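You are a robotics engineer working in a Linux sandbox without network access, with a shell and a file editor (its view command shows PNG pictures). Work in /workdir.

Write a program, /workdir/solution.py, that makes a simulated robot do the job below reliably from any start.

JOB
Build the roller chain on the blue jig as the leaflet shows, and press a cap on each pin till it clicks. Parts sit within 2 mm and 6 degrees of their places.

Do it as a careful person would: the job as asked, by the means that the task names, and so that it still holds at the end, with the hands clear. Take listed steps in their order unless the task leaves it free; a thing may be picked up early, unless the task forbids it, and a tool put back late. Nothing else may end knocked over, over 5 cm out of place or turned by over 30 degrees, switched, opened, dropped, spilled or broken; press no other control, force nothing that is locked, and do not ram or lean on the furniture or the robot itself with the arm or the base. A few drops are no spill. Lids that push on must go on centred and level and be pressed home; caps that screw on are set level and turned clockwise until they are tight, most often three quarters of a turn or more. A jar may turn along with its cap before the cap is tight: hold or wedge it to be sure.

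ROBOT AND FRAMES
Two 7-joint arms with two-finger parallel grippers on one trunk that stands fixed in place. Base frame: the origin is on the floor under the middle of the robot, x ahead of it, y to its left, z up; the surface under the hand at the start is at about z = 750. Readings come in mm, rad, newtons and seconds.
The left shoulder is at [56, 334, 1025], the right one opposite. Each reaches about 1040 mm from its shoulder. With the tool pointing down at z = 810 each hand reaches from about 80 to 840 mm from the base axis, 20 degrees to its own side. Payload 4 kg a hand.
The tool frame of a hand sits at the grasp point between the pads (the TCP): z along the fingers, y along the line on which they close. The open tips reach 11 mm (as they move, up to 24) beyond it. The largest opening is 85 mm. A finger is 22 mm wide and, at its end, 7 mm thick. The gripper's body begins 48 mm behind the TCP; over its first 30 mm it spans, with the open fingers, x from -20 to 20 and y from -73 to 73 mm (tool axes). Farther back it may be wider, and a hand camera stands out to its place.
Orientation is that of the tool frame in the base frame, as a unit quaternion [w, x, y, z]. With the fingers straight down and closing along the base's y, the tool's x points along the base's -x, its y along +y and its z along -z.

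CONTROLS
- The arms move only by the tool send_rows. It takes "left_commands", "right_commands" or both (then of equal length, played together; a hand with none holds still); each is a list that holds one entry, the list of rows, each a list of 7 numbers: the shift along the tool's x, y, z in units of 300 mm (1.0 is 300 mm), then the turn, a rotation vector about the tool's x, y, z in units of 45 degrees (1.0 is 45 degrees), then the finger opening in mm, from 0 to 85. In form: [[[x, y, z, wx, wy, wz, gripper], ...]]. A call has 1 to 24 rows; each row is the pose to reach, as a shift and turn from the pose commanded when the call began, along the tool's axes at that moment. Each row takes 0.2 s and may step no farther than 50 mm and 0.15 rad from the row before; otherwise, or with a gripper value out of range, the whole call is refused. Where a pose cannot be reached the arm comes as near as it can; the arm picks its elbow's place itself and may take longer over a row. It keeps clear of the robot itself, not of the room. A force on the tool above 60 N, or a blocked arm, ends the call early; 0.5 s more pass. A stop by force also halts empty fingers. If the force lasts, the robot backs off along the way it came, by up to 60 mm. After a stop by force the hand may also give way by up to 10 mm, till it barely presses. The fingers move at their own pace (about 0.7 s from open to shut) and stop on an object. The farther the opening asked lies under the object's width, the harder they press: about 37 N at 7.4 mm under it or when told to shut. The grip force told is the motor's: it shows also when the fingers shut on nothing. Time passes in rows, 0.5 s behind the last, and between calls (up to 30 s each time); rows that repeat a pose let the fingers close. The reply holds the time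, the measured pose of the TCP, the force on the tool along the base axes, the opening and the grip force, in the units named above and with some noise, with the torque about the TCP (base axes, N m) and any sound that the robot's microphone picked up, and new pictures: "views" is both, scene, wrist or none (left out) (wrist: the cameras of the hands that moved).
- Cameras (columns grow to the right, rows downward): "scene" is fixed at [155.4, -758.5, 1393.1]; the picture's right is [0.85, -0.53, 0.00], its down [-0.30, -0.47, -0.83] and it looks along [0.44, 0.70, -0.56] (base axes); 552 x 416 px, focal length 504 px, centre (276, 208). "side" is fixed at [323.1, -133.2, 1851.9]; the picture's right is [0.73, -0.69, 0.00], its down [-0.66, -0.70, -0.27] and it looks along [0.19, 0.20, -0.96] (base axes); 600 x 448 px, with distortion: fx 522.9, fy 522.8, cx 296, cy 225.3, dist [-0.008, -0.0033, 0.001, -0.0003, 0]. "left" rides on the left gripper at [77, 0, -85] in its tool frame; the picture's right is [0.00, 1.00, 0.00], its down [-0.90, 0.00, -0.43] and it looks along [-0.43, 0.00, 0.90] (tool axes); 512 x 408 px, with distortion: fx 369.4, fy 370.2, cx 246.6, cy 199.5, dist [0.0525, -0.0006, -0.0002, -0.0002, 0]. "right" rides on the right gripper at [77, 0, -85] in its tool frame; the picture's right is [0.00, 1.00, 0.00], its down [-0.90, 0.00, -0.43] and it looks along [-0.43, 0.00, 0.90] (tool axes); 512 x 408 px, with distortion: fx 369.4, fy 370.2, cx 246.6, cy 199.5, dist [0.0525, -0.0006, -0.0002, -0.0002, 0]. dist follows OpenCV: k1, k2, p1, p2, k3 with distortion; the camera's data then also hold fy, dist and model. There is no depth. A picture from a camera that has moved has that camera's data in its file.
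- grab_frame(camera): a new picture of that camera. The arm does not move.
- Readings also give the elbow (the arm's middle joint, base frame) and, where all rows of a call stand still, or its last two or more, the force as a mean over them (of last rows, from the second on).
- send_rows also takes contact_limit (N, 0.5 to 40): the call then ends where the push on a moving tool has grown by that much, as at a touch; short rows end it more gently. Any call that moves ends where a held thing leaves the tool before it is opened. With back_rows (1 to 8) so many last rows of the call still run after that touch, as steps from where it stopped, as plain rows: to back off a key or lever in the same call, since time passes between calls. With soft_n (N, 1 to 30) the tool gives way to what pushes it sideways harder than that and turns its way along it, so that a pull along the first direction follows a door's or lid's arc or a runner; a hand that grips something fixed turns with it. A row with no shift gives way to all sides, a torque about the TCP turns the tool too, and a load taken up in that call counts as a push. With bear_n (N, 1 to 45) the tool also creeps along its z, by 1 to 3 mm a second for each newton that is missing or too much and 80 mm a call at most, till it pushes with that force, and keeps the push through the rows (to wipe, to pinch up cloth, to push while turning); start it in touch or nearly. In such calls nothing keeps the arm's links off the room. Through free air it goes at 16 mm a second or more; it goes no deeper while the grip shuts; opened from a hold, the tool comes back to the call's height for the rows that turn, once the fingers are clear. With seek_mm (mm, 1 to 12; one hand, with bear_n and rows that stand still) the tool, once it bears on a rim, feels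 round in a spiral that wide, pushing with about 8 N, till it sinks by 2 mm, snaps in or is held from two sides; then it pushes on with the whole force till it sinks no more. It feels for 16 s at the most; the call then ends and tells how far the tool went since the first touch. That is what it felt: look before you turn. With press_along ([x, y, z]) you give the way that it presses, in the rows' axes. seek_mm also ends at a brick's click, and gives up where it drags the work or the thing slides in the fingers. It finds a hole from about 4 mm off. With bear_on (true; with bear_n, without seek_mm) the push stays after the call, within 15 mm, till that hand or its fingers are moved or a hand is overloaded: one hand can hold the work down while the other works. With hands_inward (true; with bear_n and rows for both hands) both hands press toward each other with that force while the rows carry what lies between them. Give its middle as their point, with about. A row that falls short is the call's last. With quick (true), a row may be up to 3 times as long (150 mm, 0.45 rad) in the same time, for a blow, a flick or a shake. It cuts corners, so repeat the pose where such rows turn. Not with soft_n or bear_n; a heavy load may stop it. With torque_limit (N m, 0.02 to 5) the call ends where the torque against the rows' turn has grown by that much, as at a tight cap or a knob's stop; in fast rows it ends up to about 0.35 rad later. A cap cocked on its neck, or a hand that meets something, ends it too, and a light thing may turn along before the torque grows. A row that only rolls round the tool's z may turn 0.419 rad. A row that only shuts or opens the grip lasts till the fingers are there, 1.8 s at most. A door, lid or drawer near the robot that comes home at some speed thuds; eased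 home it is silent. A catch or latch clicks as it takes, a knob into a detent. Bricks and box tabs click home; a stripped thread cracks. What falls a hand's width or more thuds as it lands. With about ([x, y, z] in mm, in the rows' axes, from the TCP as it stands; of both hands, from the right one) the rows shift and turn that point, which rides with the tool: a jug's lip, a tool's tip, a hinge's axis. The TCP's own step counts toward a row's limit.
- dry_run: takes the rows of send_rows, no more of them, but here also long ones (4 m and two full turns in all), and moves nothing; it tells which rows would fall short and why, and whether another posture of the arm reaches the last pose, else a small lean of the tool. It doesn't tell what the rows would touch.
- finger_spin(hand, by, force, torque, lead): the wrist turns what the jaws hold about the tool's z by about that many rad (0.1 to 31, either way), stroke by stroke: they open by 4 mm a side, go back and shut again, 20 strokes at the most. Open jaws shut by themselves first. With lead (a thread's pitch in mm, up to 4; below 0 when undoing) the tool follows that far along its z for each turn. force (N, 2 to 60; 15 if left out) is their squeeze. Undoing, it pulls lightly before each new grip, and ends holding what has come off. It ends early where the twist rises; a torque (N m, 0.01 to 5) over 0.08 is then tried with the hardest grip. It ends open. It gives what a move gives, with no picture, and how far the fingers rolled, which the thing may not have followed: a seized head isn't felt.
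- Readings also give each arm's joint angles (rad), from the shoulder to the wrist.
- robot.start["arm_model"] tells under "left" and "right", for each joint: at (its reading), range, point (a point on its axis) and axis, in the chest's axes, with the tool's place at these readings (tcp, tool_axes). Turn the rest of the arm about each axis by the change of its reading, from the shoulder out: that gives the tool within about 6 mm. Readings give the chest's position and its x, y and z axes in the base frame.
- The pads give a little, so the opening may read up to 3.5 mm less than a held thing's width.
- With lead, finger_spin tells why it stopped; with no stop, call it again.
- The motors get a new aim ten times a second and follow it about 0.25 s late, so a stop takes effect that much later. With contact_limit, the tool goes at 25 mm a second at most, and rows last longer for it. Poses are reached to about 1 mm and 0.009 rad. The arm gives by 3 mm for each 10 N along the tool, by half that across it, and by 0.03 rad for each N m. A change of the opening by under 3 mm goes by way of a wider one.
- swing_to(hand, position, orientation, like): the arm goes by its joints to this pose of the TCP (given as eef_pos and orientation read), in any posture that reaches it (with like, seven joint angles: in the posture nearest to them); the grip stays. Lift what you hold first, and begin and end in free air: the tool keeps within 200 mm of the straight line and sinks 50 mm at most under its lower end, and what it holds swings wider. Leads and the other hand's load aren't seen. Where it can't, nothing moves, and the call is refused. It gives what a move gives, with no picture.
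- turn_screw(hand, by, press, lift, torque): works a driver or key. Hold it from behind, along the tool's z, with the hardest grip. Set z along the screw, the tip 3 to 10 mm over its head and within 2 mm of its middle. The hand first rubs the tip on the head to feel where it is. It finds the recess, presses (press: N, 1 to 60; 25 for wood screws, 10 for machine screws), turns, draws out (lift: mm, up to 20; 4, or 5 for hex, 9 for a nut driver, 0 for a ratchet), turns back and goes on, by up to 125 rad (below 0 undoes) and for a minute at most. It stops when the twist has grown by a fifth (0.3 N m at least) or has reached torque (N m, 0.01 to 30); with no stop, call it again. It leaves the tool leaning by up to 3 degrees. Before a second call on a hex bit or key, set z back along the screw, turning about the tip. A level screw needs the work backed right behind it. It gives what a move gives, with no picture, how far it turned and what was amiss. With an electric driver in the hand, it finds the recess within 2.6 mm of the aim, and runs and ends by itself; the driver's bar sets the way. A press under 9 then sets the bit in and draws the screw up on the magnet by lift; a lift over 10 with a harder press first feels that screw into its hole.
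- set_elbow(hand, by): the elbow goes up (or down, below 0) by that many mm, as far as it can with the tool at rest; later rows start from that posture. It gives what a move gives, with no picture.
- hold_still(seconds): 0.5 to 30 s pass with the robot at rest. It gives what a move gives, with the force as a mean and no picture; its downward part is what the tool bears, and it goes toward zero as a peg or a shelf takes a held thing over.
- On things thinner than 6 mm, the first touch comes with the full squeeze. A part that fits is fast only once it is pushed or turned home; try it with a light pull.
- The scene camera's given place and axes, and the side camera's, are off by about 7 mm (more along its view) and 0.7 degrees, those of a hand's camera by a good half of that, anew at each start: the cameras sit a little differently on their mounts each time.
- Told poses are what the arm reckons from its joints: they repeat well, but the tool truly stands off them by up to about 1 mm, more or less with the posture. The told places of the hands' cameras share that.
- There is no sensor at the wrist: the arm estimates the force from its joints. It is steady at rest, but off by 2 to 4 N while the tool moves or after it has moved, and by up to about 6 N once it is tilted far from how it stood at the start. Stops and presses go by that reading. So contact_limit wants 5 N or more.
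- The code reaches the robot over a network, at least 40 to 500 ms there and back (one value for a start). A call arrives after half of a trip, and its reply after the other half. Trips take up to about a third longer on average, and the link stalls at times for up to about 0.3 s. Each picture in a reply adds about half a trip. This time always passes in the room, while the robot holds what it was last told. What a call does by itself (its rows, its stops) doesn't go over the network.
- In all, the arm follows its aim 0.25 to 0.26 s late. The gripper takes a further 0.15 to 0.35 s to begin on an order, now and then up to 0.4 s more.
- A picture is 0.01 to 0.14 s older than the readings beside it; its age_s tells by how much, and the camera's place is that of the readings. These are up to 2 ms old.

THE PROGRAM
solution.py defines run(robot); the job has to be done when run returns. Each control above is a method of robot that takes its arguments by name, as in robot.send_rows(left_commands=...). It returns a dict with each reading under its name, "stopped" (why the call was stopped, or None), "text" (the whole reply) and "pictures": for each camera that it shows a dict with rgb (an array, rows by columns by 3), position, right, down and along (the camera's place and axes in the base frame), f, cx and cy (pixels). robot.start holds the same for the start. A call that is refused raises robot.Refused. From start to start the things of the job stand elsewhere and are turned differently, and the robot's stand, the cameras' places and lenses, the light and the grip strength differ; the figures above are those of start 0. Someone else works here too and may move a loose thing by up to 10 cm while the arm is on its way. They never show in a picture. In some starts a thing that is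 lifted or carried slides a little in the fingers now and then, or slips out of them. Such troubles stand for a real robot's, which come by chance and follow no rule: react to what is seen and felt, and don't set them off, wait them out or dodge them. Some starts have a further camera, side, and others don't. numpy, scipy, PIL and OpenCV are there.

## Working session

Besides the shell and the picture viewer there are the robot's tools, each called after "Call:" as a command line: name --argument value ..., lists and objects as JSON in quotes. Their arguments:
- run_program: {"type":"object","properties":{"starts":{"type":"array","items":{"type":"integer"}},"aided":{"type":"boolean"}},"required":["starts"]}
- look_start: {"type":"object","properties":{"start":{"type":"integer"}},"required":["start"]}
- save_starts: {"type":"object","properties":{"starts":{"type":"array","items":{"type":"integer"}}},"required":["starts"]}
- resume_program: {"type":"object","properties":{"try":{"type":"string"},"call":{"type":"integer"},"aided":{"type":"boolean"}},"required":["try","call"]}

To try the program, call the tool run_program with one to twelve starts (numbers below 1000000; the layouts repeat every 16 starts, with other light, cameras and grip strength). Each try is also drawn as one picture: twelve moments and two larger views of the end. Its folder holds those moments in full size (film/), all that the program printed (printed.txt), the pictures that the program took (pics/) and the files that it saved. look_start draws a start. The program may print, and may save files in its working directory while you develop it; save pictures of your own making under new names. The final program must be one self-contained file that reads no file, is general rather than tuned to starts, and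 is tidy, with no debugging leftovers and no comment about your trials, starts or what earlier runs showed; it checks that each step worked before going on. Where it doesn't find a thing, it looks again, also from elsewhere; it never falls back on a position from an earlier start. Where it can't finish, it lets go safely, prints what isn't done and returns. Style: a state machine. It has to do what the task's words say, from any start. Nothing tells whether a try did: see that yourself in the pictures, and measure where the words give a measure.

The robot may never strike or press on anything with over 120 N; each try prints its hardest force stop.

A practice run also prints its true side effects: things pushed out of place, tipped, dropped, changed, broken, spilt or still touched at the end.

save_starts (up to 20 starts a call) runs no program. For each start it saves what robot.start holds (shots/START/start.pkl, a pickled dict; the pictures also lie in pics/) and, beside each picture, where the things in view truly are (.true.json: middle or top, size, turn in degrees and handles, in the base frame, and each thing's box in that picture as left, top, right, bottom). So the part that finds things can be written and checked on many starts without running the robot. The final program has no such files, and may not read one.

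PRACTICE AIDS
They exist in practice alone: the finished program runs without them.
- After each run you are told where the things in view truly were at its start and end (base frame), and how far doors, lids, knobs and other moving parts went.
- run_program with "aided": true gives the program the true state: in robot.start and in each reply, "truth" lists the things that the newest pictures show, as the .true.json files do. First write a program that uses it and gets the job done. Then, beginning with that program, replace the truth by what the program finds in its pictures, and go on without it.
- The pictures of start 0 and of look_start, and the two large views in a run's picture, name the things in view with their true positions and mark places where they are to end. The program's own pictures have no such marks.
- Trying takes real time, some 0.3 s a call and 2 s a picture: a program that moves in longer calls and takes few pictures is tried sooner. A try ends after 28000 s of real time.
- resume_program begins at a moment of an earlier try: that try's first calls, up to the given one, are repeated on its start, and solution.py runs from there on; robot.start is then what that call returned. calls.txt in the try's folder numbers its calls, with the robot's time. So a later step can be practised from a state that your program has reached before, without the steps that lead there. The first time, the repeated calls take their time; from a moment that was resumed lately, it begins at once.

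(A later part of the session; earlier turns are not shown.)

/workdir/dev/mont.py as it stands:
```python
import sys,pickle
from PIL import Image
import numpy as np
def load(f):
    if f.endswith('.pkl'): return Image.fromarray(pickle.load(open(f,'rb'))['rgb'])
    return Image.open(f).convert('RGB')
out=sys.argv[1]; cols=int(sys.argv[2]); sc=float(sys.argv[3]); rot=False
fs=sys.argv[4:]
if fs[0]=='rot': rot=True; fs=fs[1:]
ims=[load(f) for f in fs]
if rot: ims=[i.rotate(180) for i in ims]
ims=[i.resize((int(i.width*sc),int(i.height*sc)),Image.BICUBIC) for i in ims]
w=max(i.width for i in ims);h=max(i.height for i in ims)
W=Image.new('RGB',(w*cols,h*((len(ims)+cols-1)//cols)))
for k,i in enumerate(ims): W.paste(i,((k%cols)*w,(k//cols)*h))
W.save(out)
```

Call:
run_program --starts '[0,1,2,3]' --aided true

```text
start 0: the program ran to its end; ended at 111 s after 74 calls; force stops 0; side effects: none; picture: runs/006_start0/film.png
truly, at the start (base frame, mm): chain pin middle [544.0, 379.0, 774.0], turned -107.0 degrees; outer plate middle [637.0, -195.0, 770.0], turned 10.0 degrees; chain pin middle [797.0, 142.0, 774.0], turned 79.0 degrees; outer plate middle [647.0, -248.0, 770.0], turned 10.0 degrees; chain pin middle [717.0, 266.0, 774.0], turned 118.0 degrees; outer plate middle [657.0, -301.0, 770.0], turned 10.0 degrees; chain pin middle [774.0, 9.0, 774.0], turned -17.0 degrees; outer plate middle [666.0, -354.0, 770.0], turned 10.0 degrees; roller link middle [425.0, 152.0, 765.0], turned 74.0 degrees; roller link middle [749.0, 76.0, 765.0], turned -99.0 degrees; roller link middle [736.0, -174.0, 765.0], turned 78.0 degrees; retaining cap middle [720.0, 218.0, 755.0], turned 159.0 degrees; retaining cap middle [724.0, 162.0, 755.0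], turned -104.0 degrees; retaining cap middle [593.0, -445.0, 755.0], turned 119.0 degrees; retaining cap middle [529.0, -300.0, 755.0], turned -139.0 degrees; pin stand middle [600.0, 310.0, 763.0], turned -90.0 degrees
truly, at the end (base frame, mm): chain pin middle [544.0, 379.0, 774.0], turned -107.0 degrees; outer plate middle [637.0, -195.0, 770.0], turned 10.0 degrees; chain pin middle [797.0, 142.0, 774.0], turned 79.0 degrees; outer plate middle [647.0, -248.0, 770.0], turned 10.0 degrees; chain pin middle [717.0, 266.0, 774.0], turned 118.0 degrees; outer plate middle [657.0, -301.0, 770.0], turned 10.0 degrees; chain pin middle [774.0, 9.0, 774.0], turned -17.0 degrees; outer plate middle [666.0, -354.0, 770.0], turned 10.0 degrees; roller link middle [425.0, 152.0, 765.0], turned 74.0 degrees; roller link middle [749.0, 76.0, 765.0], turned -99.0 degrees; roller link middle [736.0, -174.0, 765.0], turned 78.0 degrees; retaining cap middle [720.0, 218.0, 755.0], turned 159.0 degrees; retaining cap middle [724.0, 162.0, 755.0], turned -104.0 degrees; retaining cap middle [593.0, -445.0, 755.0], turned 119.0 degrees; retaining cap middle [529.0, -300.0, 755.0], turned -139.0 degrees; vee block middle [400.0, -650.0, 771.0], turned 0.0 degrees

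start 1: the program ran to its end; ended at 119 s after 74 calls; force stops 0; side effects: none; picture: runs/006_start1/film.png
truly, at the start (base frame, mm): chain pin middle [664.0, -72.0, 786.0], turned -141.0 degrees; outer plate middle [644.0, -309.0, 770.0], turned -6.0 degrees; chain pin middle [733.0, 326.0, 774.0], turned -42.0 degrees; outer plate middle [638.0, -363.0, 770.0], turned -6.0 degrees; chain pin middle [716.0, -124.0, 757.0], turned 100.0 degrees; outer plate middle [632.0, -416.0, 770.0], turned -6.0 degrees; chain pin middle [806.0, 243.0, 774.0], turned -179.0 degrees; outer plate middle [626.0, -470.0, 770.0], turned -6.0 degrees; roller link middle [498.0, -24.0, 765.0], turned 15.0 degrees; roller link middle [680.0, 161.0, 765.0], turned 103.0 degrees; roller link middle [839.0, 156.0, 765.0], turned -132.0 degrees; retaining cap middle [772.0, -281.0, 755.0], turned -68.0 degrees; retaining cap middle [719.0, -451.0, 755.0], turned -106.0 degrees; retaining cap middle [510.0, -526.0, 755.0], turned -107.0 degrees; retaining cap middle [492.0, -231.0, 755.0], turned 42.0 degrees; plate rest middle [635.0, -389.0, 759.0], turned -96.0 degrees
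truly, at the end (base frame, mm): chain pin middle [664.0, -72.0, 786.0], turned -141.0 degrees; outer plate middle [644.0, -309.0, 770.0], turned -6.0 degrees; chain pin middle [733.0, 326.0, 774.0], turned -42.0 degrees; outer plate middle [638.0, -363.0, 770.0], turned -6.0 degrees; chain pin middle [716.0, -124.0, 757.0], turned 100.0 degrees; outer plate middle [632.0, -416.0, 770.0], turned -6.0 degrees; chain pin middle [806.0, 243.0, 774.0], turned -179.0 degrees; outer plate middle [626.0, -470.0, 770.0], turned -6.0 degrees; roller link middle [498.0, -24.0, 765.0], turned 15.0 degrees; roller link middle [680.0, 161.0, 765.0], turned 103.0 degrees; roller link middle [839.0, 156.0, 765.0], turned -132.0 degrees; retaining cap middle [772.0, -281.0, 755.0], turned -68.0 degrees; retaining cap middle [719.0, -451.0, 755.0], turned -106.0 degrees; retaining cap middle [510.0, -526.0, 755.0], turned -107.0 degrees; retaining cap middle [492.0, -231.0, 755.0], turned 42.0 degrees; plate rest middle [635.0, -389.0, 759.0], turned -96.0 degrees

start 2: the program ran to its end; ended at 82 s after 74 calls; force stops 0; side effects: none; picture: runs/006_start2/film.png
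truly, at the start (base frame, mm): chain pin middle [429.0, 170.0, 774.0], turned -145.0 degrees; outer plate middle [619.0, -271.0, 770.0], turned -25.0 degrees; chain pin middle [520.0, 208.0, 788.0], turned -43.0 degrees; outer plate middle [596.0, -319.0, 770.0], turned -25.0 degrees; chain pin middle [535.0, 354.0, 774.0], turned -43.0 degrees; outer plate middle [573.0, -368.0, 770.0], turned -25.0 degrees; chain pin middle [403.0, -108.0, 774.0], turned -137.0 degrees; outer plate middle [550.0, -417.0, 770.0], turned -25.0 degrees; roller link middle [574.0, 132.0, 765.0], turned 90.0 degrees; roller link middle [663.0, 211.0, 765.0], turned 136.0 degrees; roller link middle [417.0, -26.0, 765.0], turned 167.0 degrees; retaining cap middle [621.0, -500.0, 755.0], turned -155.0 degrees; retaining cap middle [611.0, -176.0, 755.0], turned 31.0 degrees; retaining cap middle [481.0, -433.0, 755.0], turned 129.0 degrees; retaining cap middle [468.0, -154.0, 755.0], turned 15.0 degrees; pin stand middle [502.0, 221.0, 763.0], turned -88.0 degrees
truly, at the end (base frame, mm): chain pin middle [429.0, 170.0, 774.0], turned -145.0 degrees; outer plate middle [619.0, -271.0, 770.0], turned -25.0 degrees; chain pin middle [520.0, 208.0, 788.0], turned -43.0 degrees; outer plate middle [596.0, -319.0, 770.0], turned -25.0 degrees; chain pin middle [535.0, 354.0, 774.0], turned -43.0 degrees; outer plate middle [573.0, -368.0, 770.0], turned -25.0 degrees; chain pin middle [403.0, -108.0, 774.0], turned -137.0 degrees; outer plate middle [550.0, -417.0, 770.0], turned -25.0 degrees; roller link middle [574.0, 132.0, 765.0], turned 90.0 degrees; roller link middle [663.0, 211.0, 765.0], turned 136.0 degrees; roller link middle [417.0, -26.0, 765.0], turned 167.0 degrees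; retaining cap middle [621.0, -500.0, 755.0], turned -155.0 degrees; retaining cap middle [611.0, -176.0, 755.0], turned 31.0 degrees; retaining cap middle [481.0, -433.0, 755.0], turned 129.0 degrees; retaining cap middle [394.0, -180.0, 755.0], turned 9.0 degrees; plate rest middle [585.0, -344.0, 759.0], turned -115.0 degrees

start 3: the program ran to its end; ended at 99 s after 74 calls; force stops 0; side effects: none; picture: runs/006_start3/film.png
truly, at the start (base frame, mm): chain pin middle [623.0, 157.0, 774.0], turned -70.0 degrees; outer plate middle [629.0, -294.0, 770.0], turned 33.0 degrees; chain pin middle [493.0, 342.0, 774.0], turned 176.0 degrees; outer plate middle [658.0, -339.0, 770.0], turned 33.0 degrees; chain pin middle [652.0, -1.0, 774.0], turned -53.0 degrees; outer plate middle [687.0, -385.0, 770.0], turned 33.0 degrees; chain pin middle [540.0, 80.0, 774.0], turned 70.0 degrees; outer plate middle [716.0, -430.0, 770.0], turned 33.0 degrees; roller link middle [425.0, -23.0, 765.0], turned -67.0 degrees; roller link middle [666.0, -185.0, 765.0], turned 127.0 degrees; roller link middle [487.0, -120.0, 765.0], turned 76.0 degrees; retaining cap middle [751.0, 1.0, 755.0], turned 67.0 degrees; retaining cap middle [534.0, -481.0, 755.0], turned -117.0 degrees; retaining cap middle [563.0, -286.0, 755.0], turned 14.0 degrees; retaining cap middle [428.0, -310.0, 755.0], turned -108.0 degrees; pin stand middle [550.0, 210.0, 763.0], turned -90.0 degrees
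truly, at the end (base frame, mm): chain pin middle [623.0, 157.0, 774.0], turned -70.0 degrees; outer plate middle [629.0, -294.0, 770.0], turned 33.0 degrees; chain pin middle [493.0, 342.0, 774.0], turned 176.0 degrees; outer plate middle [658.0, -339.0, 770.0], turned 33.0 degrees; chain pin middle [652.0, -1.0, 774.0], turned -53.0 degrees; outer plate middle [687.0, -385.0, 770.0], turned 33.0 degrees; chain pin middle [540.0, 80.0, 774.0], turned 70.0 degrees; outer plate middle [716.0, -430.0, 770.0], turned 33.0 degrees; roller link middle [425.0, -23.0, 765.0], turned -67.0 degrees; roller link middle [666.0, -185.0, 765.0], turned 127.0 degrees; roller link middle [487.0, -120.0, 765.0], turned 76.0 degrees; retaining cap middle [751.0, 1.0, 755.0], turned 67.0 degrees; retaining cap middle [534.0, -481.0, 755.0], turned -117.0 degrees; retaining cap middle [563.0, -286.0, 755.0], turned 14.0 degrees; retaining cap middle [428.0, -310.0, 755.0], turned -108.0 degrees; vee block middle [350.0, -750.0, 771.0], turned 0.0 degrees
```

```bash
cd /workdir; grep -h -B1 -E 'TOUCH|skip' runs/006*/log.txt | cut -c1-330; grep -h 'out of reach' runs/006*/log.txt | cut -c1-400
```

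```text
t=41.1 left [614.3 110.  786. ] [270.497   0.   ] err [0. 0. 0.] [0. 0. 0.] F [-1.8, 0.4, -0.2] op 0.0 gf 27.5 q [0.442, 0.934, 0.136, 1.248, -0.136, 0.969, -1.864] el [368.8, 190.0, 1274.0] stop stopped in row 10 (left hand): the force on the tool changed by as much as was asked; the commanded pose now lies on the row's line, a
TOUCH jig left [614.3 110.  786. ]
--
t=84.6 right [616.1 -84.7 784.9] [-269.503    0.   ] err [0.  0.8 4.9] [ 0.004 -0.004 -0.   ] F [-2.1, -1.2, 4.7] op 0.0 gf 26.5 q [0.578, 0.97, 0.342, 1.206, -0.335, 1.016, -1.761] el [355.0, -145.1, 1261.0] stop None 
TOUCH jig right [616.1 -84.7 784.9]
--
t=45.7 left [615.9   6.6 786.3] [270.7   0. ] err [0. 0. 0.] [0. 0. 0.] F [-1.6, 1.7, 0.2] op 0.0 gf 23.9 q [0.712, 1.065, 0.456, 1.012, -0.433, 1.152, -1.873] el [344.0, 93.1, 1225.9] stop stopped in row 10 (left hand): the force on the tool changed by as much as was asked; the commanded pose now lies on the row's line, as far 
TOUCH jig left [615.9   6.6 786.3]
--
t=90.3 right [ 617.3 -189.6  786. ] [-269.3    0. ] err [0. 0. 0.] [0. 0. 0.] F [-1.1, 0.1, 0.9] op 0.0 gf 26.7 q [0.211, 0.895, -0.063, 1.339, 0.061, 0.911, -1.843] el [382.3, -267.0, 1287.9] stop stopped in row 9 (right hand): the force on the tool changed by as much as was asked; the commanded pose now lies on the row's line,
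TOUCH jig right [ 617.3 -189.6  786. ]
--
t=31.7 left [515.8   8.9 785.6] [270.217   0.   ] err [0. 0. 0.] [0. 0. 0.] F [-0.5, 1.3, 1.6] op 0.0 gf 24.5 q [0.958, 0.932, 0.644, 1.435, -0.62, 0.984, -1.737] el [260.9, 55.9, 1272.8] stop stopped in row 8 (left hand): the force on the tool changed by as much as was asked; the commanded pose now lies on the row's line, as fa
TOUCH jig left [515.8   8.9 785.6]
--
t=63.1 right [ 516.5 -188.1  785.7] [-269.783    0.   ] err [0. 0. 0.] [0. 0. 0.] F [-0.7, 0.5, 0.8] op 0.0 gf 22.5 q [0.456, 0.735, 0.241, 1.733, -0.25, 0.707, -1.653] el [317.2, -211.0, 1335.9] stop stopped in row 9 (right hand): the force on the tool changed by as much as was asked; the commanded pose now lies on the row's li
TOUCH jig right [ 516.5 -188.1  785.7]
--
t=34.7 left [565.4   3.6 785.5] [270.319   0.   ] err [0. 0. 0.] [0. 0. 0.] F [1.3, 1.6, 1.0] op 0.0 gf 21.9 q [0.85, 0.997, 0.579, 1.237, -0.553, 1.063, -1.789] el [299.0, 68.2, 1250.9] stop stopped in row 10 (left hand): the force on the tool changed by as much as was asked; the commanded pose now lies on the row's line, as fa
TOUCH jig left [565.4   3.6 785.5]
--
t=74.3 right [ 566.2 -193.5  785.5] [-269.681    0.   ] err [0. 0. 0.] [0. 0. 0.] F [0.3, 0.8, -0.5] op 0.0 gf 21.5 q [0.279, 0.801, 0.033, 1.555, -0.035, 0.787, -1.798] el [352.0, -251.9, 1316.9] stop stopped in row 10 (right hand): the force on the tool changed by as much as was asked; the commanded pose now lies on the row's 
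TOUCH jig right [ 566.2 -193.5  785.5]
```

```bash
cd /workdir; grep -h -o 'stopped in row.*' runs/006_start1/log.txt | head -1; R=runs/006_start1; python3 dev/mont.py pics/a.png 4 0.8 $R/00[0-7]*.pkl $R/01[7-9]*.pkl $R/02[0-2]*.pkl  $R/03[3-7]*.pkl; ls $R/*.pkl | wc -l
```

```text
stopped in row 10 (left hand): the force on the tool changed by as much as was asked; the commanded pose now lies on the row's line, as far along as the tool got ["stopped in row 10 (left hand): the force on the tool changed by as much as was asked; the commanded pose now lies on the row's line, as far along as the tool got"]
37
```

View /workdir/pics/a.png

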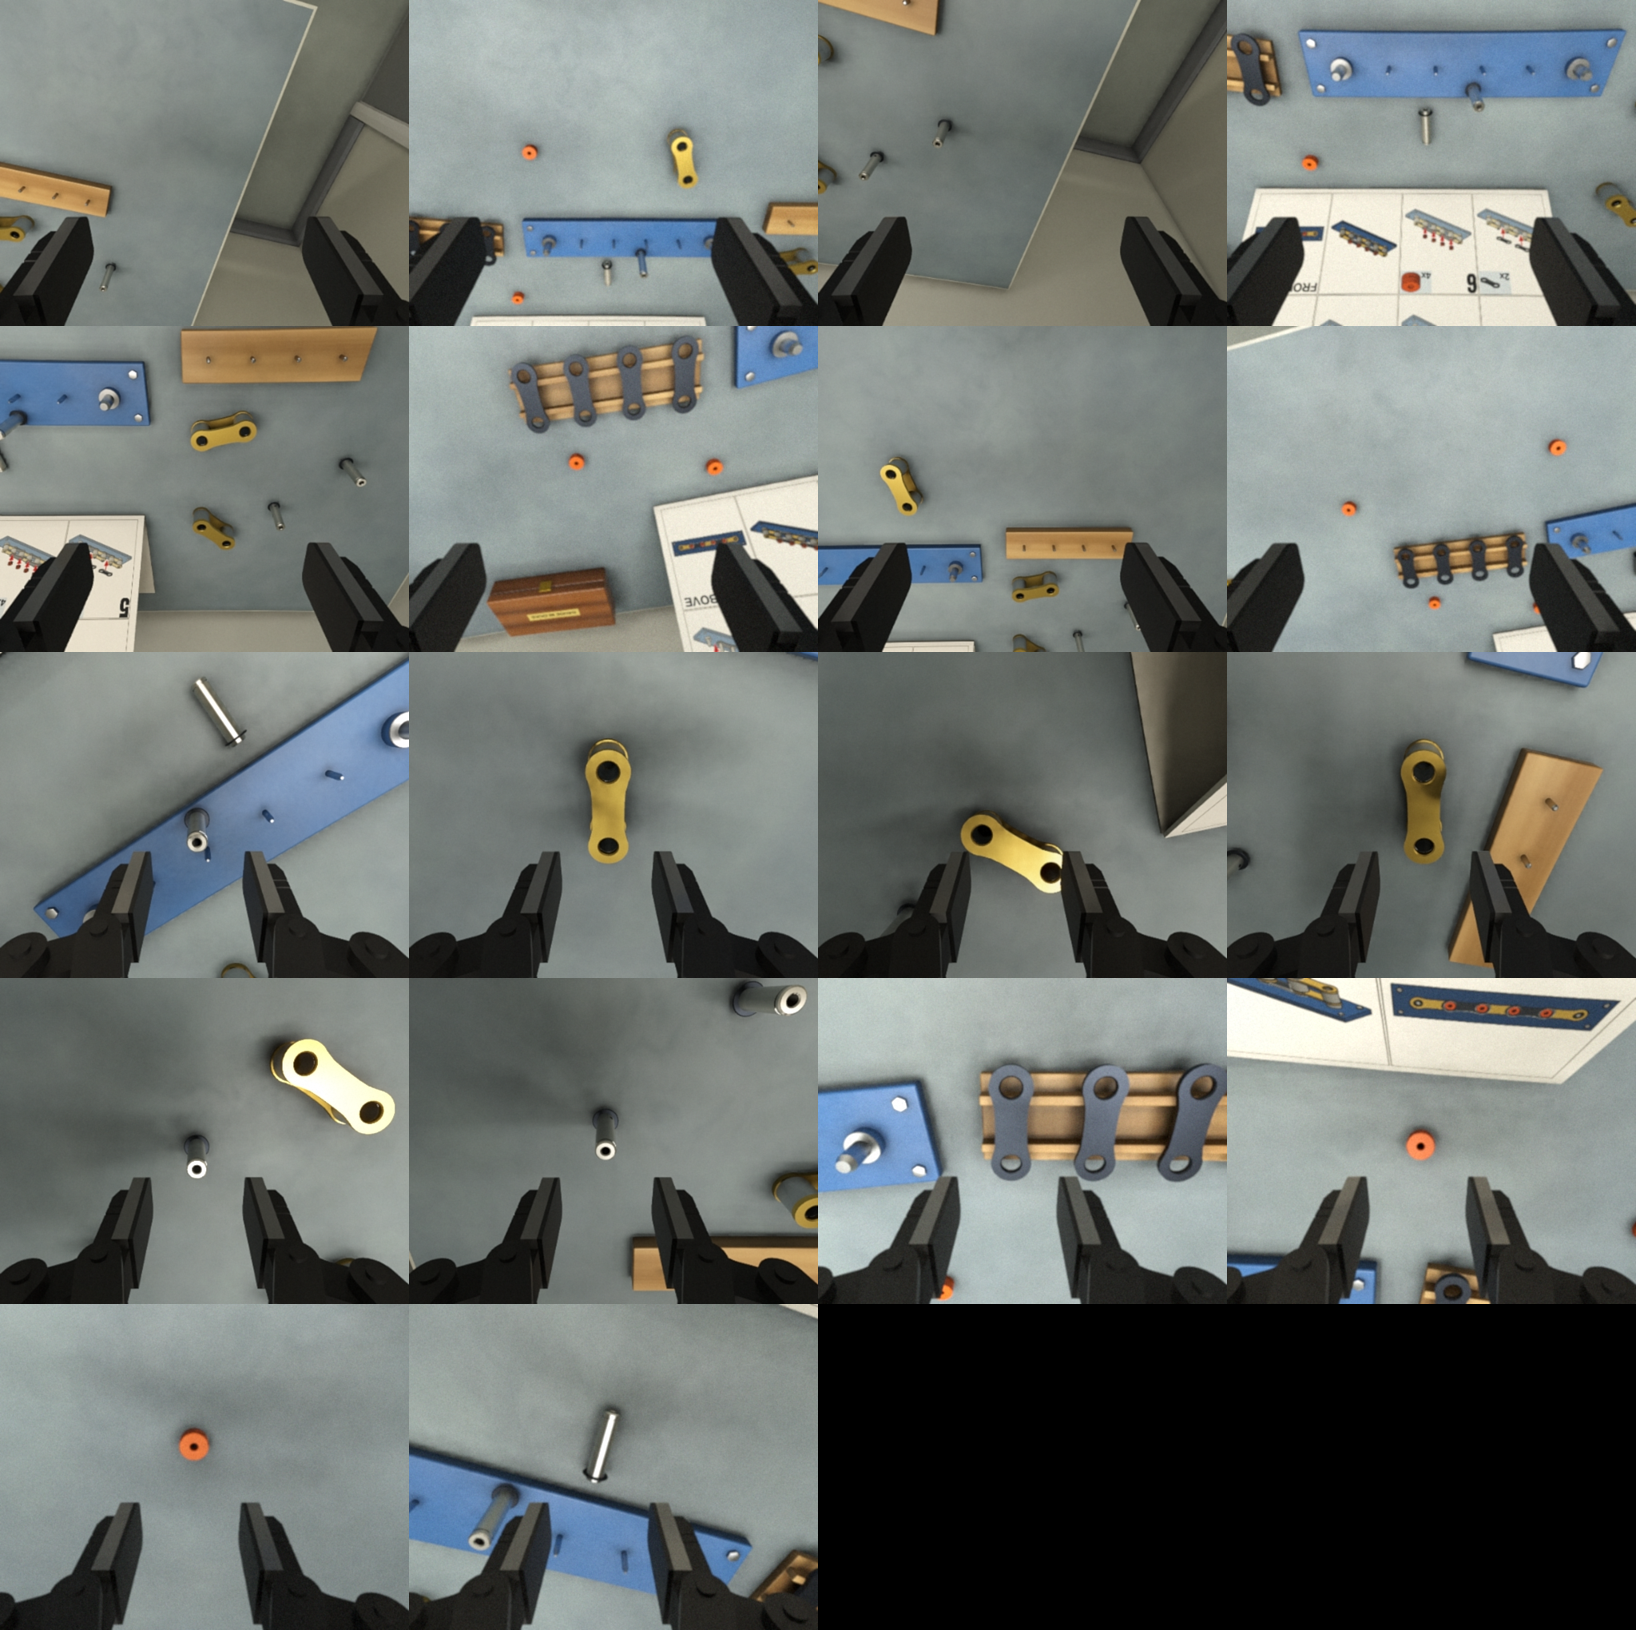

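Call:
run_program --starts '[4,5,6,7,8,9,10,11,12,13,14,15]' --aided true

```text
start 4: the program ran to its end; ended at 84 s after 74 calls; force stops 0; side effects: none; picture: runs/007_start4/film.png
truly, at the start (base frame, mm): chain pin middle [691.0, 96.0, 774.0], turned -7.0 degrees; outer plate middle [513.0, -307.0, 770.0], turned -33.0 degrees; chain pin middle [683.0, 216.0, 774.0], turned -19.0 degrees; outer plate middle [483.0, -352.0, 770.0], turned -33.0 degrees; chain pin middle [419.0, -45.0, 774.0], turned -50.0 degrees; outer plate middle [453.0, -397.0, 770.0], turned -33.0 degrees; chain pin middle [560.0, 294.0, 774.0], turned -179.0 degrees; outer plate middle [424.0, -442.0, 770.0], turned -33.0 degrees; roller link middle [632.0, 323.0, 765.0], turned 40.0 degrees; roller link middle [605.0, 58.0, 765.0], turned -108.0 degrees; roller link middle [582.0, 215.0, 765.0], turned 107.0 degrees; retaining cap middle [701.0, -226.0, 755.0], turned 178.0 degrees; retaining cap middle [710.0, -118.0, 755.0], turned -86.0 degrees; retaining cap middle [629.0, -118.0, 755.0], turned 95.0 degrees; retaining cap middle [475.0, -18.0, 755.0], turned 93.0 degrees; pin stand middle [500.0, 260.0, 763.0], turned -90.0 degrees
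truly, at the end (base frame, mm): chain pin middle [691.0, 96.0, 774.0], turned -7.0 degrees; outer plate middle [513.0, -307.0, 770.0], turned -33.0 degrees; chain pin middle [683.0, 216.0, 774.0], turned -19.0 degrees; outer plate middle [483.0, -352.0, 770.0], turned -33.0 degrees; chain pin middle [419.0, -45.0, 774.0], turned -50.0 degrees; outer plate middle [453.0, -397.0, 770.0], turned -33.0 degrees; chain pin middle [560.0, 294.0, 774.0], turned -179.0 degrees; outer plate middle [424.0, -442.0, 770.0], turned -33.0 degrees; roller link middle [632.0, 323.0, 765.0], turned 40.0 degrees; roller link middle [605.0, 58.0, 765.0], turned -108.0 degrees; roller link middle [582.0, 215.0, 765.0], turned 107.0 degrees; retaining cap middle [701.0, -226.0, 755.0], turned 178.0 degrees; retaining cap middle [710.0, -118.0, 755.0], turned -86.0 degrees; retaining cap middle [629.0, -118.0, 755.0], turned 95.0 degrees; retaining cap middle [475.0, -18.0, 755.0], turned 93.0 degrees; plate rest middle [468.0, -374.0, 759.0], turned -123.0 degrees

start 5: the program ran to its end; ended at 85 s after 68 calls; force stops 0; side effects: none; picture: runs/007_start5/film.png
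truly, at the start (base frame, mm): chain pin middle [506.0, 245.0, 774.0], turned 156.0 degrees; outer plate middle [549.0, -257.0, 770.0], turned 9.0 degrees; chain pin middle [807.0, 235.0, 774.0], turned -17.0 degrees; outer plate middle [557.0, -311.0, 770.0], turned 9.0 degrees; chain pin middle [649.0, 104.0, 786.0], turned -164.0 degrees; outer plate middle [565.0, -364.0, 770.0], turned 9.0 degrees; chain pin middle [746.0, 170.0, 774.0], turned -1.0 degrees; outer plate middle [573.0, -418.0, 770.0], turned 9.0 degrees; roller link middle [713.0, 380.0, 765.0], turned 122.0 degrees; roller link middle [531.0, -21.0, 765.0], turned -56.0 degrees; roller link middle [771.0, -21.0, 765.0], turned 161.0 degrees; retaining cap middle [761.0, -121.0, 755.0], turned -120.0 degrees; retaining cap middle [805.0, 129.0, 755.0], turned -63.0 degrees; retaining cap middle [722.0, -308.0, 755.0], turned -34.0 degrees; retaining cap middle [733.0, -262.0, 755.0], turned 54.0 degrees; plate rest middle [561.0, -338.0, 759.0], turned -81.0 degrees
truly, at the end (base frame, mm): chain pin middle [506.0, 245.0, 774.0], turned 156.0 degrees; outer plate middle [549.0, -257.0, 770.0], turned 9.0 degrees; chain pin middle [807.0, 235.0, 774.0], turned -17.0 degrees; outer plate middle [557.0, -311.0, 770.0], turned 9.0 degrees; chain pin middle [649.0, 104.0, 786.0], turned -164.0 degrees; outer plate middle [565.0, -364.0, 770.0], turned 9.0 degrees; chain pin middle [746.0, 170.0, 774.0], turned -1.0 degrees; outer plate middle [573.0, -418.0, 770.0], turned 9.0 degrees; roller link middle [713.0, 380.0, 765.0], turned 122.0 degrees; roller link middle [531.0, -21.0, 765.0], turned -56.0 degrees; roller link middle [771.0, -21.0, 765.0], turned 161.0 degrees; retaining cap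 middle [761.0, -121.0, 755.0], turned -120.0 degrees; retaining cap middle [805.0, 129.0, 755.0], turned -63.0 degrees; retaining cap middle [722.0, -308.0, 755.0], turned -34.0 degrees; retaining cap middle [733.0, -262.0, 755.0], turned 54.0 degrees; vee block middle [400.0, -650.0, 771.0], turned 0.0 degrees

start 6: the program ran to its end; ended at 96 s after 75 calls; force stops 0; side effects: none; picture: runs/007_start6/film.png
truly, at the start (base frame, mm): chain pin middle [606.0, 142.0, 774.0], turned -127.0 degrees; outer plate middle [494.0, -190.0, 770.0], turned -33.0 degrees; chain pin middle [632.0, 212.0, 774.0], turned 76.0 degrees; outer plate middle [465.0, -236.0, 770.0], turned -33.0 degrees; chain pin middle [594.0, 236.0, 774.0], turned 99.0 degrees; outer plate middle [436.0, -281.0, 770.0], turned -33.0 degrees; chain pin middle [680.0, -53.0, 774.0], turned -67.0 degrees; outer plate middle [406.0, -327.0, 770.0], turned -33.0 degrees; roller link middle [560.0, 449.0, 765.0], turned 17.0 degrees; roller link middle [652.0, 344.0, 765.0], turned -92.0 degrees; roller link middle [450.0, -1.0, 765.0], turned -107.0 degrees; retaining cap middle [512.0, 24.0, 755.0], turned -3.0 degrees; retaining cap middle [727.0, -144.0, 755.0], turned 2.0 degrees; retaining cap middle [612.0, -411.0, 755.0], turned -110.0 degrees; retaining cap middle [674.0, -134.0, 755.0], turned -25.0 degrees; plate rest middle [450.0, -258.0, 759.0], turned -123.0 degrees
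truly, at the end (base frame, mm): chain pin middle [606.0, 142.0, 774.0], turned -127.0 degrees; outer plate middle [494.0, -190.0, 770.0], turned -33.0 degrees; chain pin middle [632.0, 212.0, 774.0], turned 76.0 degrees; outer plate middle [465.0, -236.0, 770.0], turned -33.0 degrees; chain pin middle [594.0, 236.0, 774.0], turned 99.0 degrees; outer plate middle [436.0, -281.0, 770.0], turned -33.0 degrees; chain pin middle [680.0, -53.0, 774.0], turned -67.0 degrees; outer plate middle [406.0, -327.0, 770.0], turned -33.0 degrees; roller link middle [560.0, 449.0, 765.0], turned 17.0 degrees; roller link middle [652.0, 344.0, 765.0], turned -92.0 degrees; roller link middle [450.0, -1.0, 765.0], turned -107.0 degrees; retaining cap middle [512.0, 24.0, 755.0], turned -3.0 degrees; retaining cap middle [727.0, -144.0, 755.0], turned 2.0 degrees; retaining cap middle [612.0, -411.0, 755.0], turned -110.0 degrees; retaining cap middle [674.0, -134.0, 755.0], turned -25.0 degrees; vee block middle [350.0, -700.0, 771.0], turned 0.0 degrees

start 7: the program ran to its end; ended at 87 s after 74 calls; force stops 0; side effects: none; picture: runs/007_start7/film.png
truly, at the start (base frame, mm): chain pin middle [547.0, 236.0, 774.0], turned -116.0 degrees; outer plate middle [538.0, -218.0, 770.0], turned 21.0 degrees; chain pin middle [707.0, 146.0, 774.0], turned -72.0 degrees; outer plate middle [557.0, -269.0, 770.0], turned 21.0 degrees; chain pin middle [586.0, 76.0, 774.0], turned -39.0 degrees; outer plate middle [576.0, -319.0, 770.0], turned 21.0 degrees; chain pin middle [509.0, 90.0, 774.0], turned -157.0 degrees; outer plate middle [595.0, -370.0, 770.0], turned 21.0 degrees; roller link middle [763.0, 414.0, 765.0], turned -8.0 degrees; roller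 link middle [684.0, 349.0, 765.0], turned 100.0 degrees; roller link middle [736.0, 247.0, 765.0], turned 123.0 degrees; retaining cap middle [738.0, -93.0, 755.0], turned -131.0 degrees; retaining cap middle [537.0, 29.0, 755.0], turned -74.0 degrees; retaining cap middle [582.0, -92.0, 755.0], turned 138.0 degrees; retaining cap middle [740.0, -6.0, 755.0], turned -75.0 degrees; pin stand middle [600.0, 260.0, 763.0], turned -90.0 degrees
truly, at the end (base frame, mm): chain pin middle [547.0, 236.0, 774.0], turned -116.0 degrees; outer plate middle [538.0, -218.0, 770.0], turned 21.0 degrees; chain pin middle [707.0, 146.0, 774.0], turned -72.0 degrees; outer plate middle [557.0, -269.0, 770.0], turned 21.0 degrees; chain pin middle [586.0, 76.0, 774.0], turned -39.0 degrees; outer plate middle [576.0, -319.0, 770.0], turned 21.0 degrees; chain pin middle [509.0, 90.0, 774.0], turned -157.0 degrees; outer plate middle [595.0, -370.0, 770.0], turned 21.0 degrees; roller link middle [763.0, 414.0, 765.0], turned -8.0 degrees; roller link middle [684.0, 349.0, 765.0], turned 100.0 degrees; roller link middle [736.0, 247.0, 765.0], turned 123.0 degrees; retaining cap middle [738.0, -93.0, 755.0], turned -131.0 degrees; retaining cap middle [537.0, 29.0, 755.0], turned -74.0 degrees; retaining cap middle [582.0, -92.0, 755.0], turned 138.0 degrees; retaining cap middle [740.0, -6.0, 755.0], turned -75.0 degrees; vee block middle [400.0, -700.0, 771.0], turned 0.0 degrees

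start 8: the program ran to its end; ended at 83 s after 68 calls; force stops 0; side effects: none; picture: runs/007_start8/film.png
truly, at the start (base frame, mm): chain pin middle [671.0, 39.0, 786.0], turned -180.0 degrees; outer plate middle [621.0, -241.0, 770.0], turned -2.0 degrees; chain pin middle [781.0, 360.0, 774.0], turned 153.0 degrees; outer plate middle [620.0, -295.0, 770.0], turned -2.0 degrees; chain pin middle [644.0, 260.0, 774.0], turned -45.0 degrees; outer plate middle [618.0, -349.0, 770.0], turned -2.0 degrees; chain pin middle [532.0, 355.0, 774.0], turned 21.0 degrees; outer plate middle [617.0, -403.0, 770.0], turned -2.0 degrees; roller link middle [733.0, 148.0, 765.0], turned 0.0 degrees; roller link middle [506.0, -50.0, 765.0], turned -14.0 degrees; roller link middle [782.0, -137.0, 765.0], turned -102.0 degrees; retaining cap middle [453.0, -176.0, 755.0], turned -111.0 degrees; retaining cap middle [766.0, -240.0, 755.0], turned -142.0 degrees; retaining cap middle [463.0, -293.0, 755.0], turned 0.0 degrees; retaining cap middle [673.0, -507.0, 755.0], turned -121.0 degrees; plate rest middle [619.0, -322.0, 759.0], turned -92.0 degrees
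truly, at the end (base frame, mm): chain pin middle [671.0, 39.0, 786.0], turned -180.0 degrees; outer plate middle [621.0, -241.0, 770.0], turned -2.0 degrees; chain pin middle [781.0, 360.0, 774.0], turned 153.0 degrees; outer plate middle [620.0, -295.0, 770.0], turned -2.0 degrees; chain pin middle [644.0, 260.0, 774.0], turned -45.0 degrees; outer plate middle [618.0, -349.0, 770.0], turned -2.0 degrees; chain pin middle [532.0, 355.0, 774.0], turned 21.0 degrees; outer plate middle [617.0, -403.0, 770.0], turned -2.0 degrees; roller link middle [733.0, 148.0, 765.0], turned 0.0 degrees; roller link middle [506.0, -50.0, 765.0], turned -14.0 degrees; roller link middle [782.0, -137.0, 765.0], turned -102.0 degrees; retaining cap middle [453.0, -176.0, 755.0], turned -111.0 degrees; retaining cap middle [766.0, -240.0, 755.0], turned -142.0 degrees; retaining cap middle [463.0, -293.0, 755.0], turned 0.0 degrees; retaining cap middle [673.0, -507.0, 755.0], turned -121.0 degrees; vee block middle [400.0, -700.0, 771.0], turned 0.0 degrees

start 9: the program ran to its end; ended at 96 s after 74 calls; force stops 0; side effects: none; picture: runs/007_start9/film.png
truly, at the start (base frame, mm): chain pin middle [748.0, 76.0, 774.0], turned 86.0 degrees; outer plate middle [567.0, -370.0, 770.0], turned -5.0 degrees; chain pin middle [452.0, 129.0, 774.0], turned 170.0 degrees; outer plate middle [562.0, -423.0, 770.0], turned -5.0 degrees; chain pin middle [534.0, 44.0, 774.0], turned 157.0 degrees; outer plate middle [558.0, -477.0, 770.0], turned -5.0 degrees; chain pin middle [712.0, -78.0, 774.0], turned 16.0 degrees; outer plate middle [554.0, -531.0, 770.0], turned -5.0 degrees; roller link middle [471.0, -180.0, 765.0], turned -17.0 degrees; roller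 link middle [679.0, 34.0, 765.0], turned -56.0 degrees; roller link middle [769.0, 180.0, 765.0], turned 116.0 degrees; retaining cap middle [382.0, -38.0, 755.0], turned -127.0 degrees; retaining cap middle [380.0, -407.0, 755.0], turned 119.0 degrees; retaining cap middle [656.0, -375.0, 755.0], turned -60.0 degrees; retaining cap middle [630.0, -463.0, 755.0], turned 126.0 degrees; pin stand middle [550.0, 160.0, 763.0], turned -90.0 degrees
truly, at the end (base frame, mm): chain pin middle [748.0, 76.0, 774.0], turned 86.0 degrees; outer plate middle [567.0, -370.0, 770.0], turned -5.0 degrees; chain pin middle [452.0, 129.0, 774.0], turned 170.0 degrees; outer plate middle [562.0, -423.0, 770.0], turned -5.0 degrees; chain pin middle [534.0, 44.0, 774.0], turned 157.0 degrees; outer plate middle [558.0, -477.0, 770.0], turned -5.0 degrees; chain pin middle [712.0, -78.0, 774.0], turned 16.0 degrees; outer plate middle [554.0, -531.0, 770.0], turned -5.0 degrees; roller link middle [471.0, -180.0, 765.0], turned -17.0 degrees; roller link middle [679.0, 34.0, 765.0], turned -56.0 degrees; roller link middle [769.0, 180.0, 765.0], turned 116.0 degrees; retaining cap middle [382.0, -38.0, 755.0], turned -127.0 degrees; retaining cap middle [380.0, -407.0, 755.0], turned 119.0 degrees; retaining cap middle [656.0, -375.0, 755.0], turned -60.0 degrees; retaining cap middle [630.0, -463.0, 755.0], turned 126.0 degrees; plate rest middle [560.0, -450.0, 759.0], turned -95.0 degrees

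start 10: the program crashed; ended at 24 s after 23 calls; force stops 0; side effects: none; picture: runs/007_start10/film.png
truly, at the start (base frame, mm): chain pin middle [489.0, 319.0, 774.0], turned -141.0 degrees; outer plate middle [505.0, -191.0, 770.0], turned -9.0 degrees; chain pin middle [534.0, 323.0, 774.0], turned 170.0 degrees; outer plate middle [496.0, -244.0, 770.0], turned -9.0 degrees; chain pin middle [495.0, 255.0, 774.0], turned -152.0 degrees; outer plate middle [487.0, -298.0, 770.0], turned -9.0 degrees; chain pin middle [568.0, 231.0, 788.0], turned 74.0 degrees; outer plate middle [479.0, -351.0, 770.0], turned -9.0 degrees; roller link middle [387.0, -73.0, 765.0], turned 61.0 degrees; roller link middle [662.0, 239.0, 765.0], turned -67.0 degrees; roller link middle [643.0, -331.0, 765.0], turned -130.0 degrees; retaining cap middle [710.0, -392.0, 755.0], turned 49.0 degrees; retaining cap middle [489.0, 5.0, 755.0], turned -21.0 degrees; retaining cap middle [739.0, -189.0, 755.0], turned 42.0 degrees; retaining cap middle [675.0, -235.0, 755.0], turned -117.0 degrees; plate rest middle [492.0, -271.0, 759.0], turned -99.0 degrees
truly, at the end (base frame, mm): chain pin middle [489.0, 319.0, 774.0], turned -141.0 degrees; outer plate middle [505.0, -191.0, 770.0], turned -9.0 degrees; chain pin middle [534.0, 323.0, 774.0], turned 170.0 degrees; outer plate middle [496.0, -244.0, 770.0], turned -9.0 degrees; chain pin middle [495.0, 255.0, 774.0], turned -152.0 degrees; outer plate middle [487.0, -298.0, 770.0], turned -9.0 degrees; chain pin middle [568.0, 231.0, 788.0], turned 74.0 degrees; outer plate middle [479.0, -351.0, 770.0], turned -9.0 degrees; roller link middle [387.0, -73.0, 765.0], turned 61.0 degrees; roller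 link middle [662.0, 239.0, 765.0], turned -67.0 degrees; roller link middle [643.0, -331.0, 765.0], turned -130.0 degrees; retaining cap middle [710.0, -392.0, 755.0], turned 49.0 degrees; retaining cap middle [489.0, 5.0, 755.0], turned -21.0 degrees; retaining cap middle [739.0, -189.0, 755.0], turned 42.0 degrees; retaining cap middle [675.0, -235.0, 755.0], turned -117.0 degrees; plate rest middle [492.0, -271.0, 759.0], turned -99.0 degrees
Traceback (most recent call last):
  File "solution.py", line 75, in run
    r.go({h:([*P,860],(jy+180 if sg>0 else jy-360,0),30)}); r.snap(h,'jig')
    ~~~~^^^^^^^^^^^^^^^^^^^^^^^^^^^^^^^^^^^^^^^^^^^^^^^^^^
  File "solution.py", line 31, in go
    s.last=s.r.send_rows(**args,**kw)
           ~~~~~~~~~~~~~^^^^^^^^^^^^^
Refused: row 1 steps farther than a row can; nothing moved

start 11: the program ran to its end; ended at 86 s after 68 calls; force stops 0; side effects: none; picture: runs/007_start11/film.png
truly, at the start (base frame, mm): chain pin middle [685.0, 348.0, 774.0], turned -108.0 degrees; outer plate middle [650.0, -316.0, 770.0], turned 15.0 degrees; chain pin middle [631.0, -22.0, 786.0], turned 87.0 degrees; outer plate middle [664.0, -369.0, 770.0], turned 15.0 degrees; chain pin middle [542.0, 163.0, 774.0], turned 99.0 degrees; outer plate middle [678.0, -421.0, 770.0], turned 15.0 degrees; chain pin middle [801.0, -50.0, 774.0], turned 6.0 degrees; outer plate middle [692.0, -473.0, 770.0], turned 15.0 degrees; roller link middle [761.0, 159.0, 765.0], turned -45.0 degrees; roller link middle [537.0, -23.0, 765.0], turned -69.0 degrees; roller link middle [687.0, 157.0, 765.0], turned 94.0 degrees; retaining cap middle [755.0, -76.0, 755.0], turned -39.0 degrees; retaining cap middle [584.0, -297.0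, 755.0], turned -82.0 degrees; retaining cap middle [720.0, -258.0, 755.0], turned -51.0 degrees; retaining cap middle [486.0, -347.0, 755.0], turned -129.0 degrees; pin stand middle [600.0, 210.0, 763.0], turned -90.0 degrees
truly, at the end (base frame, mm): chain pin middle [685.0, 348.0, 774.0], turned -108.0 degrees; outer plate middle [650.0, -316.0, 770.0], turned 15.0 degrees; chain pin middle [631.0, -22.0, 786.0], turned 87.0 degrees; outer plate middle [664.0, -369.0, 770.0], turned 15.0 degrees; chain pin middle [542.0, 163.0, 774.0], turned 99.0 degrees; outer plate middle [678.0, -421.0, 770.0], turned 15.0 degrees; chain pin middle [801.0, -50.0, 774.0], turned 6.0 degrees; outer plate middle [692.0, -473.0, 770.0], turned 15.0 degrees; roller link middle [761.0, 159.0, 765.0], turned -45.0 degrees; roller link middle [537.0, -23.0, 765.0], turned -69.0 degrees; roller link middle [687.0, 157.0, 765.0], turned 94.0 degrees; retaining cap middle [755.0, -76.0, 755.0], turned -39.0 degrees; retaining cap middle [584.0, -297.0, 755.0], turned -82.0 degrees; retaining cap middle [720.0, -258.0, 755.0], turned -51.0 degrees; retaining cap middle [486.0, -347.0, 755.0], turned -129.0 degrees; vee block middle [400.0, -750.0, 771.0], turned 0.0 degrees

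start 12: the program ran to its end; ended at 95 s after 68 calls; force stops 0; side effects: none; picture: runs/007_start12/film.png
truly, at the start (base frame, mm): chain pin middle [708.0, 215.0, 774.0], turned -4.0 degrees; outer plate middle [442.0, -326.0, 770.0], turned -24.0 degrees; chain pin middle [538.0, -2.0, 786.0], turned -3.0 degrees; outer plate middle [420.0, -375.0, 770.0], turned -24.0 degrees; chain pin middle [544.0, -50.0, 786.0], turned -132.0 degrees; outer plate middle [399.0, -425.0, 770.0], turned -24.0 degrees; chain pin middle [427.0, -73.0, 774.0], turned 85.0 degrees; outer plate middle [377.0, -474.0, 770.0], turned -24.0 degrees; roller link middle [586.0, 156.0, 765.0], turned -125.0 degrees; roller link middle [338.0, 10.0, 765.0], turned -164.0 degrees; roller link middle [634.0, -22.0, 765.0], turned 95.0 degrees; retaining cap middle [640.0, -135.0, 755.0], turned 31.0 degrees; retaining cap middle [428.0, 83.0, 755.0], turned 115.0 degrees; retaining cap middle [669.0, -373.0, 755.0], turned -139.0 degrees; retaining cap middle [622.0, -304.0, 755.0], turned -117.0 degrees; pin stand middle [500.0, 210.0, 763.0], turned -90.0 degrees
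truly, at the end (base frame, mm): chain pin middle [708.0, 215.0, 774.0], turned -4.0 degrees; outer plate middle [442.0, -326.0, 770.0], turned -24.0 degrees; chain pin middle [538.0, -2.0, 786.0], turned -3.0 degrees; outer plate middle [420.0, -375.0, 770.0], turned -24.0 degrees; chain pin middle [544.0, -50.0, 786.0], turned -132.0 degrees; outer plate middle [399.0, -425.0, 770.0], turned -24.0 degrees; chain pin middle [427.0, -73.0, 774.0], turned 85.0 degrees; outer plate middle [377.0, -474.0, 770.0], turned -24.0 degrees; roller link middle [586.0, 156.0, 765.0], turned -125.0 degrees; roller link middle [338.0, 10.0, 765.0], turned -164.0 degrees; roller link middle [634.0, -22.0, 765.0], turned 95.0 degrees; retaining cap middle [640.0, -135.0, 755.0], turned 31.0 degrees; retaining cap middle [428.0, 83.0, 755.0], turned 115.0 degrees; retaining cap middle [669.0, -373.0, 755.0], turned -139.0 degrees; retaining cap middle [622.0, -304.0, 755.0], turned -117.0 degrees; plate rest middle [410.0, -400.0, 759.0], turned -114.0 degrees

start 13: the program ran to its end; ended at 91 s after 74 calls; force stops 0; side effects: none; picture: runs/007_start13/film.png
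truly, at the start (base frame, mm): chain pin middle [623.0, 394.0, 774.0], turned 70.0 degrees; outer plate middle [537.0, -280.0, 770.0], turned 10.0 degrees; chain pin middle [479.0, 222.0, 774.0], turned 120.0 degrees; outer plate middle [547.0, -333.0, 770.0], turned 10.0 degrees; chain pin middle [608.0, -59.0, 786.0], turned -91.0 degrees; outer plate middle [556.0, -386.0, 770.0], turned 10.0 degrees; chain pin middle [545.0, 377.0, 774.0], turned 154.0 degrees; outer plate middle [565.0, -439.0, 770.0], turned 10.0 degrees; roller link middle [622.0, 241.0, 765.0], turned 59.0 degrees; roller link middle [701.0, 308.0, 765.0], turned -68.0 degrees; roller link middle [684.0, -184.0, 765.0], turned 45.0 degrees; retaining cap middle [765.0, -148.0, 755.0], turned -30.0 degrees; retaining cap middle [405.0, -337.0, 755.0], turned -131.0 degrees; retaining cap middle [778.0, -267.0, 755.0], turned -112.0 degrees; retaining cap middle [647.0, -257.0, 755.0], turned 125.0 degrees; pin stand middle [550.0, 260.0, 763.0], turned -90.0 degrees
truly, at the end (base frame, mm): chain pin middle [623.0, 394.0, 774.0], turned 70.0 degrees; outer plate middle [537.0, -280.0, 770.0], turned 10.0 degrees; chain pin middle [479.0, 222.0, 774.0], turned 120.0 degrees; outer plate middle [547.0, -333.0, 770.0], turned 10.0 degrees; chain pin middle [608.0, -59.0, 786.0], turned -91.0 degrees; outer plate middle [556.0, -386.0, 770.0], turned 10.0 degrees; chain pin middle [545.0, 377.0, 774.0], turned 154.0 degrees; outer plate middle [565.0, -439.0, 770.0], turned 10.0 degrees; roller link middle [622.0, 241.0, 765.0], turned 59.0 degrees; roller link middle [701.0, 308.0, 765.0], turned -68.0 degrees; roller link middle [684.0, -184.0, 765.0], turned 45.0 degrees; retaining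 cap middle [765.0, -148.0, 755.0], turned -30.0 degrees; retaining cap middle [405.0, -337.0, 755.0], turned -131.0 degrees; retaining cap middle [778.0, -267.0, 755.0], turned -112.0 degrees; retaining cap middle [647.0, -257.0, 755.0], turned 125.0 degrees; plate rest middle [551.0, -359.0, 759.0], turned -80.0 degrees

start 14: the program ran to its end; ended at 104 s after 74 calls; force stops 0; side effects: none; picture: runs/007_start14/film.png
truly, at the start (base frame, mm): chain pin middle [451.0, 74.0, 774.0], turned -102.0 degrees; outer plate middle [395.0, -116.0, 770.0], turned -5.0 degrees; chain pin middle [402.0, 369.0, 774.0], turned 101.0 degrees; outer plate middle [390.0, -170.0, 770.0], turned -5.0 degrees; chain pin middle [718.0, 169.0, 774.0], turned 108.0 degrees; outer plate middle [385.0, -223.0, 770.0], turned -5.0 degrees; chain pin middle [490.0, -60.0, 774.0], turned 33.0 degrees; outer plate middle [380.0, -277.0, 770.0], turned -5.0 degrees; roller link middle [649.0, 425.0, 765.0], turned 10.0 degrees; roller link middle [711.0, 258.0, 765.0], turned 98.0 degrees; roller link middle [643.0, 206.0, 765.0], turned -107.0 degrees; retaining cap middle [396.0, 173.0, 755.0], turned 84.0 degrees; retaining cap middle [434.0, -49.0, 755.0], turned 45.0 degrees; retaining cap middle [618.0, 59.0, 755.0], turned 156.0 degrees; retaining cap middle [643.0, -276.0, 755.0], turned 47.0 degrees; pin stand middle [500.0, 310.0, 763.0], turned -90.0 degrees
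truly, at the end (base frame, mm): chain pin middle [451.0, 74.0, 774.0], turned -102.0 degrees; outer plate middle [395.0, -116.0, 770.0], turned -5.0 degrees; chain pin middle [402.0, 369.0, 774.0], turned 101.0 degrees; outer plate middle [390.0, -170.0, 770.0], turned -5.0 degrees; chain pin middle [718.0, 169.0, 774.0], turned 108.0 degrees; outer plate middle [385.0, -223.0, 770.0], turned -5.0 degrees; chain pin middle [490.0, -60.0, 774.0], turned 33.0 degrees; outer plate middle [380.0, -277.0, 770.0], turned -5.0 degrees; roller link middle [649.0, 425.0, 765.0], turned 10.0 degrees; roller link middle [711.0, 258.0, 765.0], turned 98.0 degrees; roller link middle [643.0, 206.0, 765.0], turned -107.0 degrees; retaining cap middle [396.0, 173.0, 755.0], turned 84.0 degrees; retaining cap middle [434.0, -49.0, 755.0], turned 45.0 degrees; retaining cap middle [618.0, 59.0, 755.0], turned 156.0 degrees; retaining cap middle [643.0, -276.0, 755.0], turned 47.0 degrees; pin stand middle [500.0, 310.0, 763.0], turned -90.0 degrees

start 15: the program ran to its end; ended at 96 s after 74 calls; force stops 0; side effects: none; picture: runs/007_start15/film.png
truly, at the start (base frame, mm): chain pin middle [772.0, 251.0, 774.0], turned 39.0 degrees; outer plate middle [572.0, -234.0, 770.0], turned 3.0 degrees; chain pin middle [498.0, 184.0, 774.0], turned 46.0 degrees; outer plate middle [575.0, -288.0, 770.0], turned 3.0 degrees; chain pin middle [572.0, 39.0, 786.0], turned 30.0 degrees; outer plate middle [578.0, -342.0, 770.0], turned 3.0 degrees; chain pin middle [516.0, -19.0, 774.0], turned 133.0 degrees; outer plate middle [581.0, -396.0, 770.0], turned 3.0 degrees; roller link middle [626.0, 371.0, 765.0], turned -92.0 degrees; roller link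 middle [426.0, 185.0, 765.0], turned 59.0 degrees; roller link middle [663.0, 86.0, 765.0], turned -1.0 degrees; retaining cap middle [516.0, -148.0, 755.0], turned 52.0 degrees; retaining cap middle [711.0, -51.0, 755.0], turned 179.0 degrees; retaining cap middle [465.0, -346.0, 755.0], turned -17.0 degrees; retaining cap middle [412.0, -239.0, 755.0], turned -104.0 degrees; pin stand middle [550.0, 310.0, 763.0], turned -90.0 degrees
truly, at the end (base frame, mm): chain pin middle [772.0, 251.0, 774.0], turned 39.0 degrees; outer plate middle [572.0, -234.0, 770.0], turned 3.0 degrees; chain pin middle [498.0, 184.0, 774.0], turned 46.0 degrees; outer plate middle [575.0, -288.0, 770.0], turned 3.0 degrees; chain pin middle [572.0, 39.0, 786.0], turned 30.0 degrees; outer plate middle [578.0, -342.0, 770.0], turned 3.0 degrees; chain pin middle [516.0, -19.0, 774.0], turned 133.0 degrees; outer plate middle [581.0, -396.0, 770.0], turned 3.0 degrees; roller link middle [626.0, 371.0, 765.0], turned -92.0 degrees; roller link middle [426.0, 185.0, 765.0], turned 59.0 degrees; roller link middle [663.0, 86.0, 765.0], turned -1.0 degrees; retaining cap middle [516.0, -148.0, 755.0], turned 52.0 degrees; retaining cap middle [711.0, -51.0, 755.0], turned 179.0 degrees; retaining cap middle [465.0, -346.0, 755.0], turned -17.0 degrees; retaining cap middle [412.0, -239.0, 755.0], turned -104.0 degrees; vee block middle [350.0, -650.0, 771.0], turned 0.0 degrees
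```

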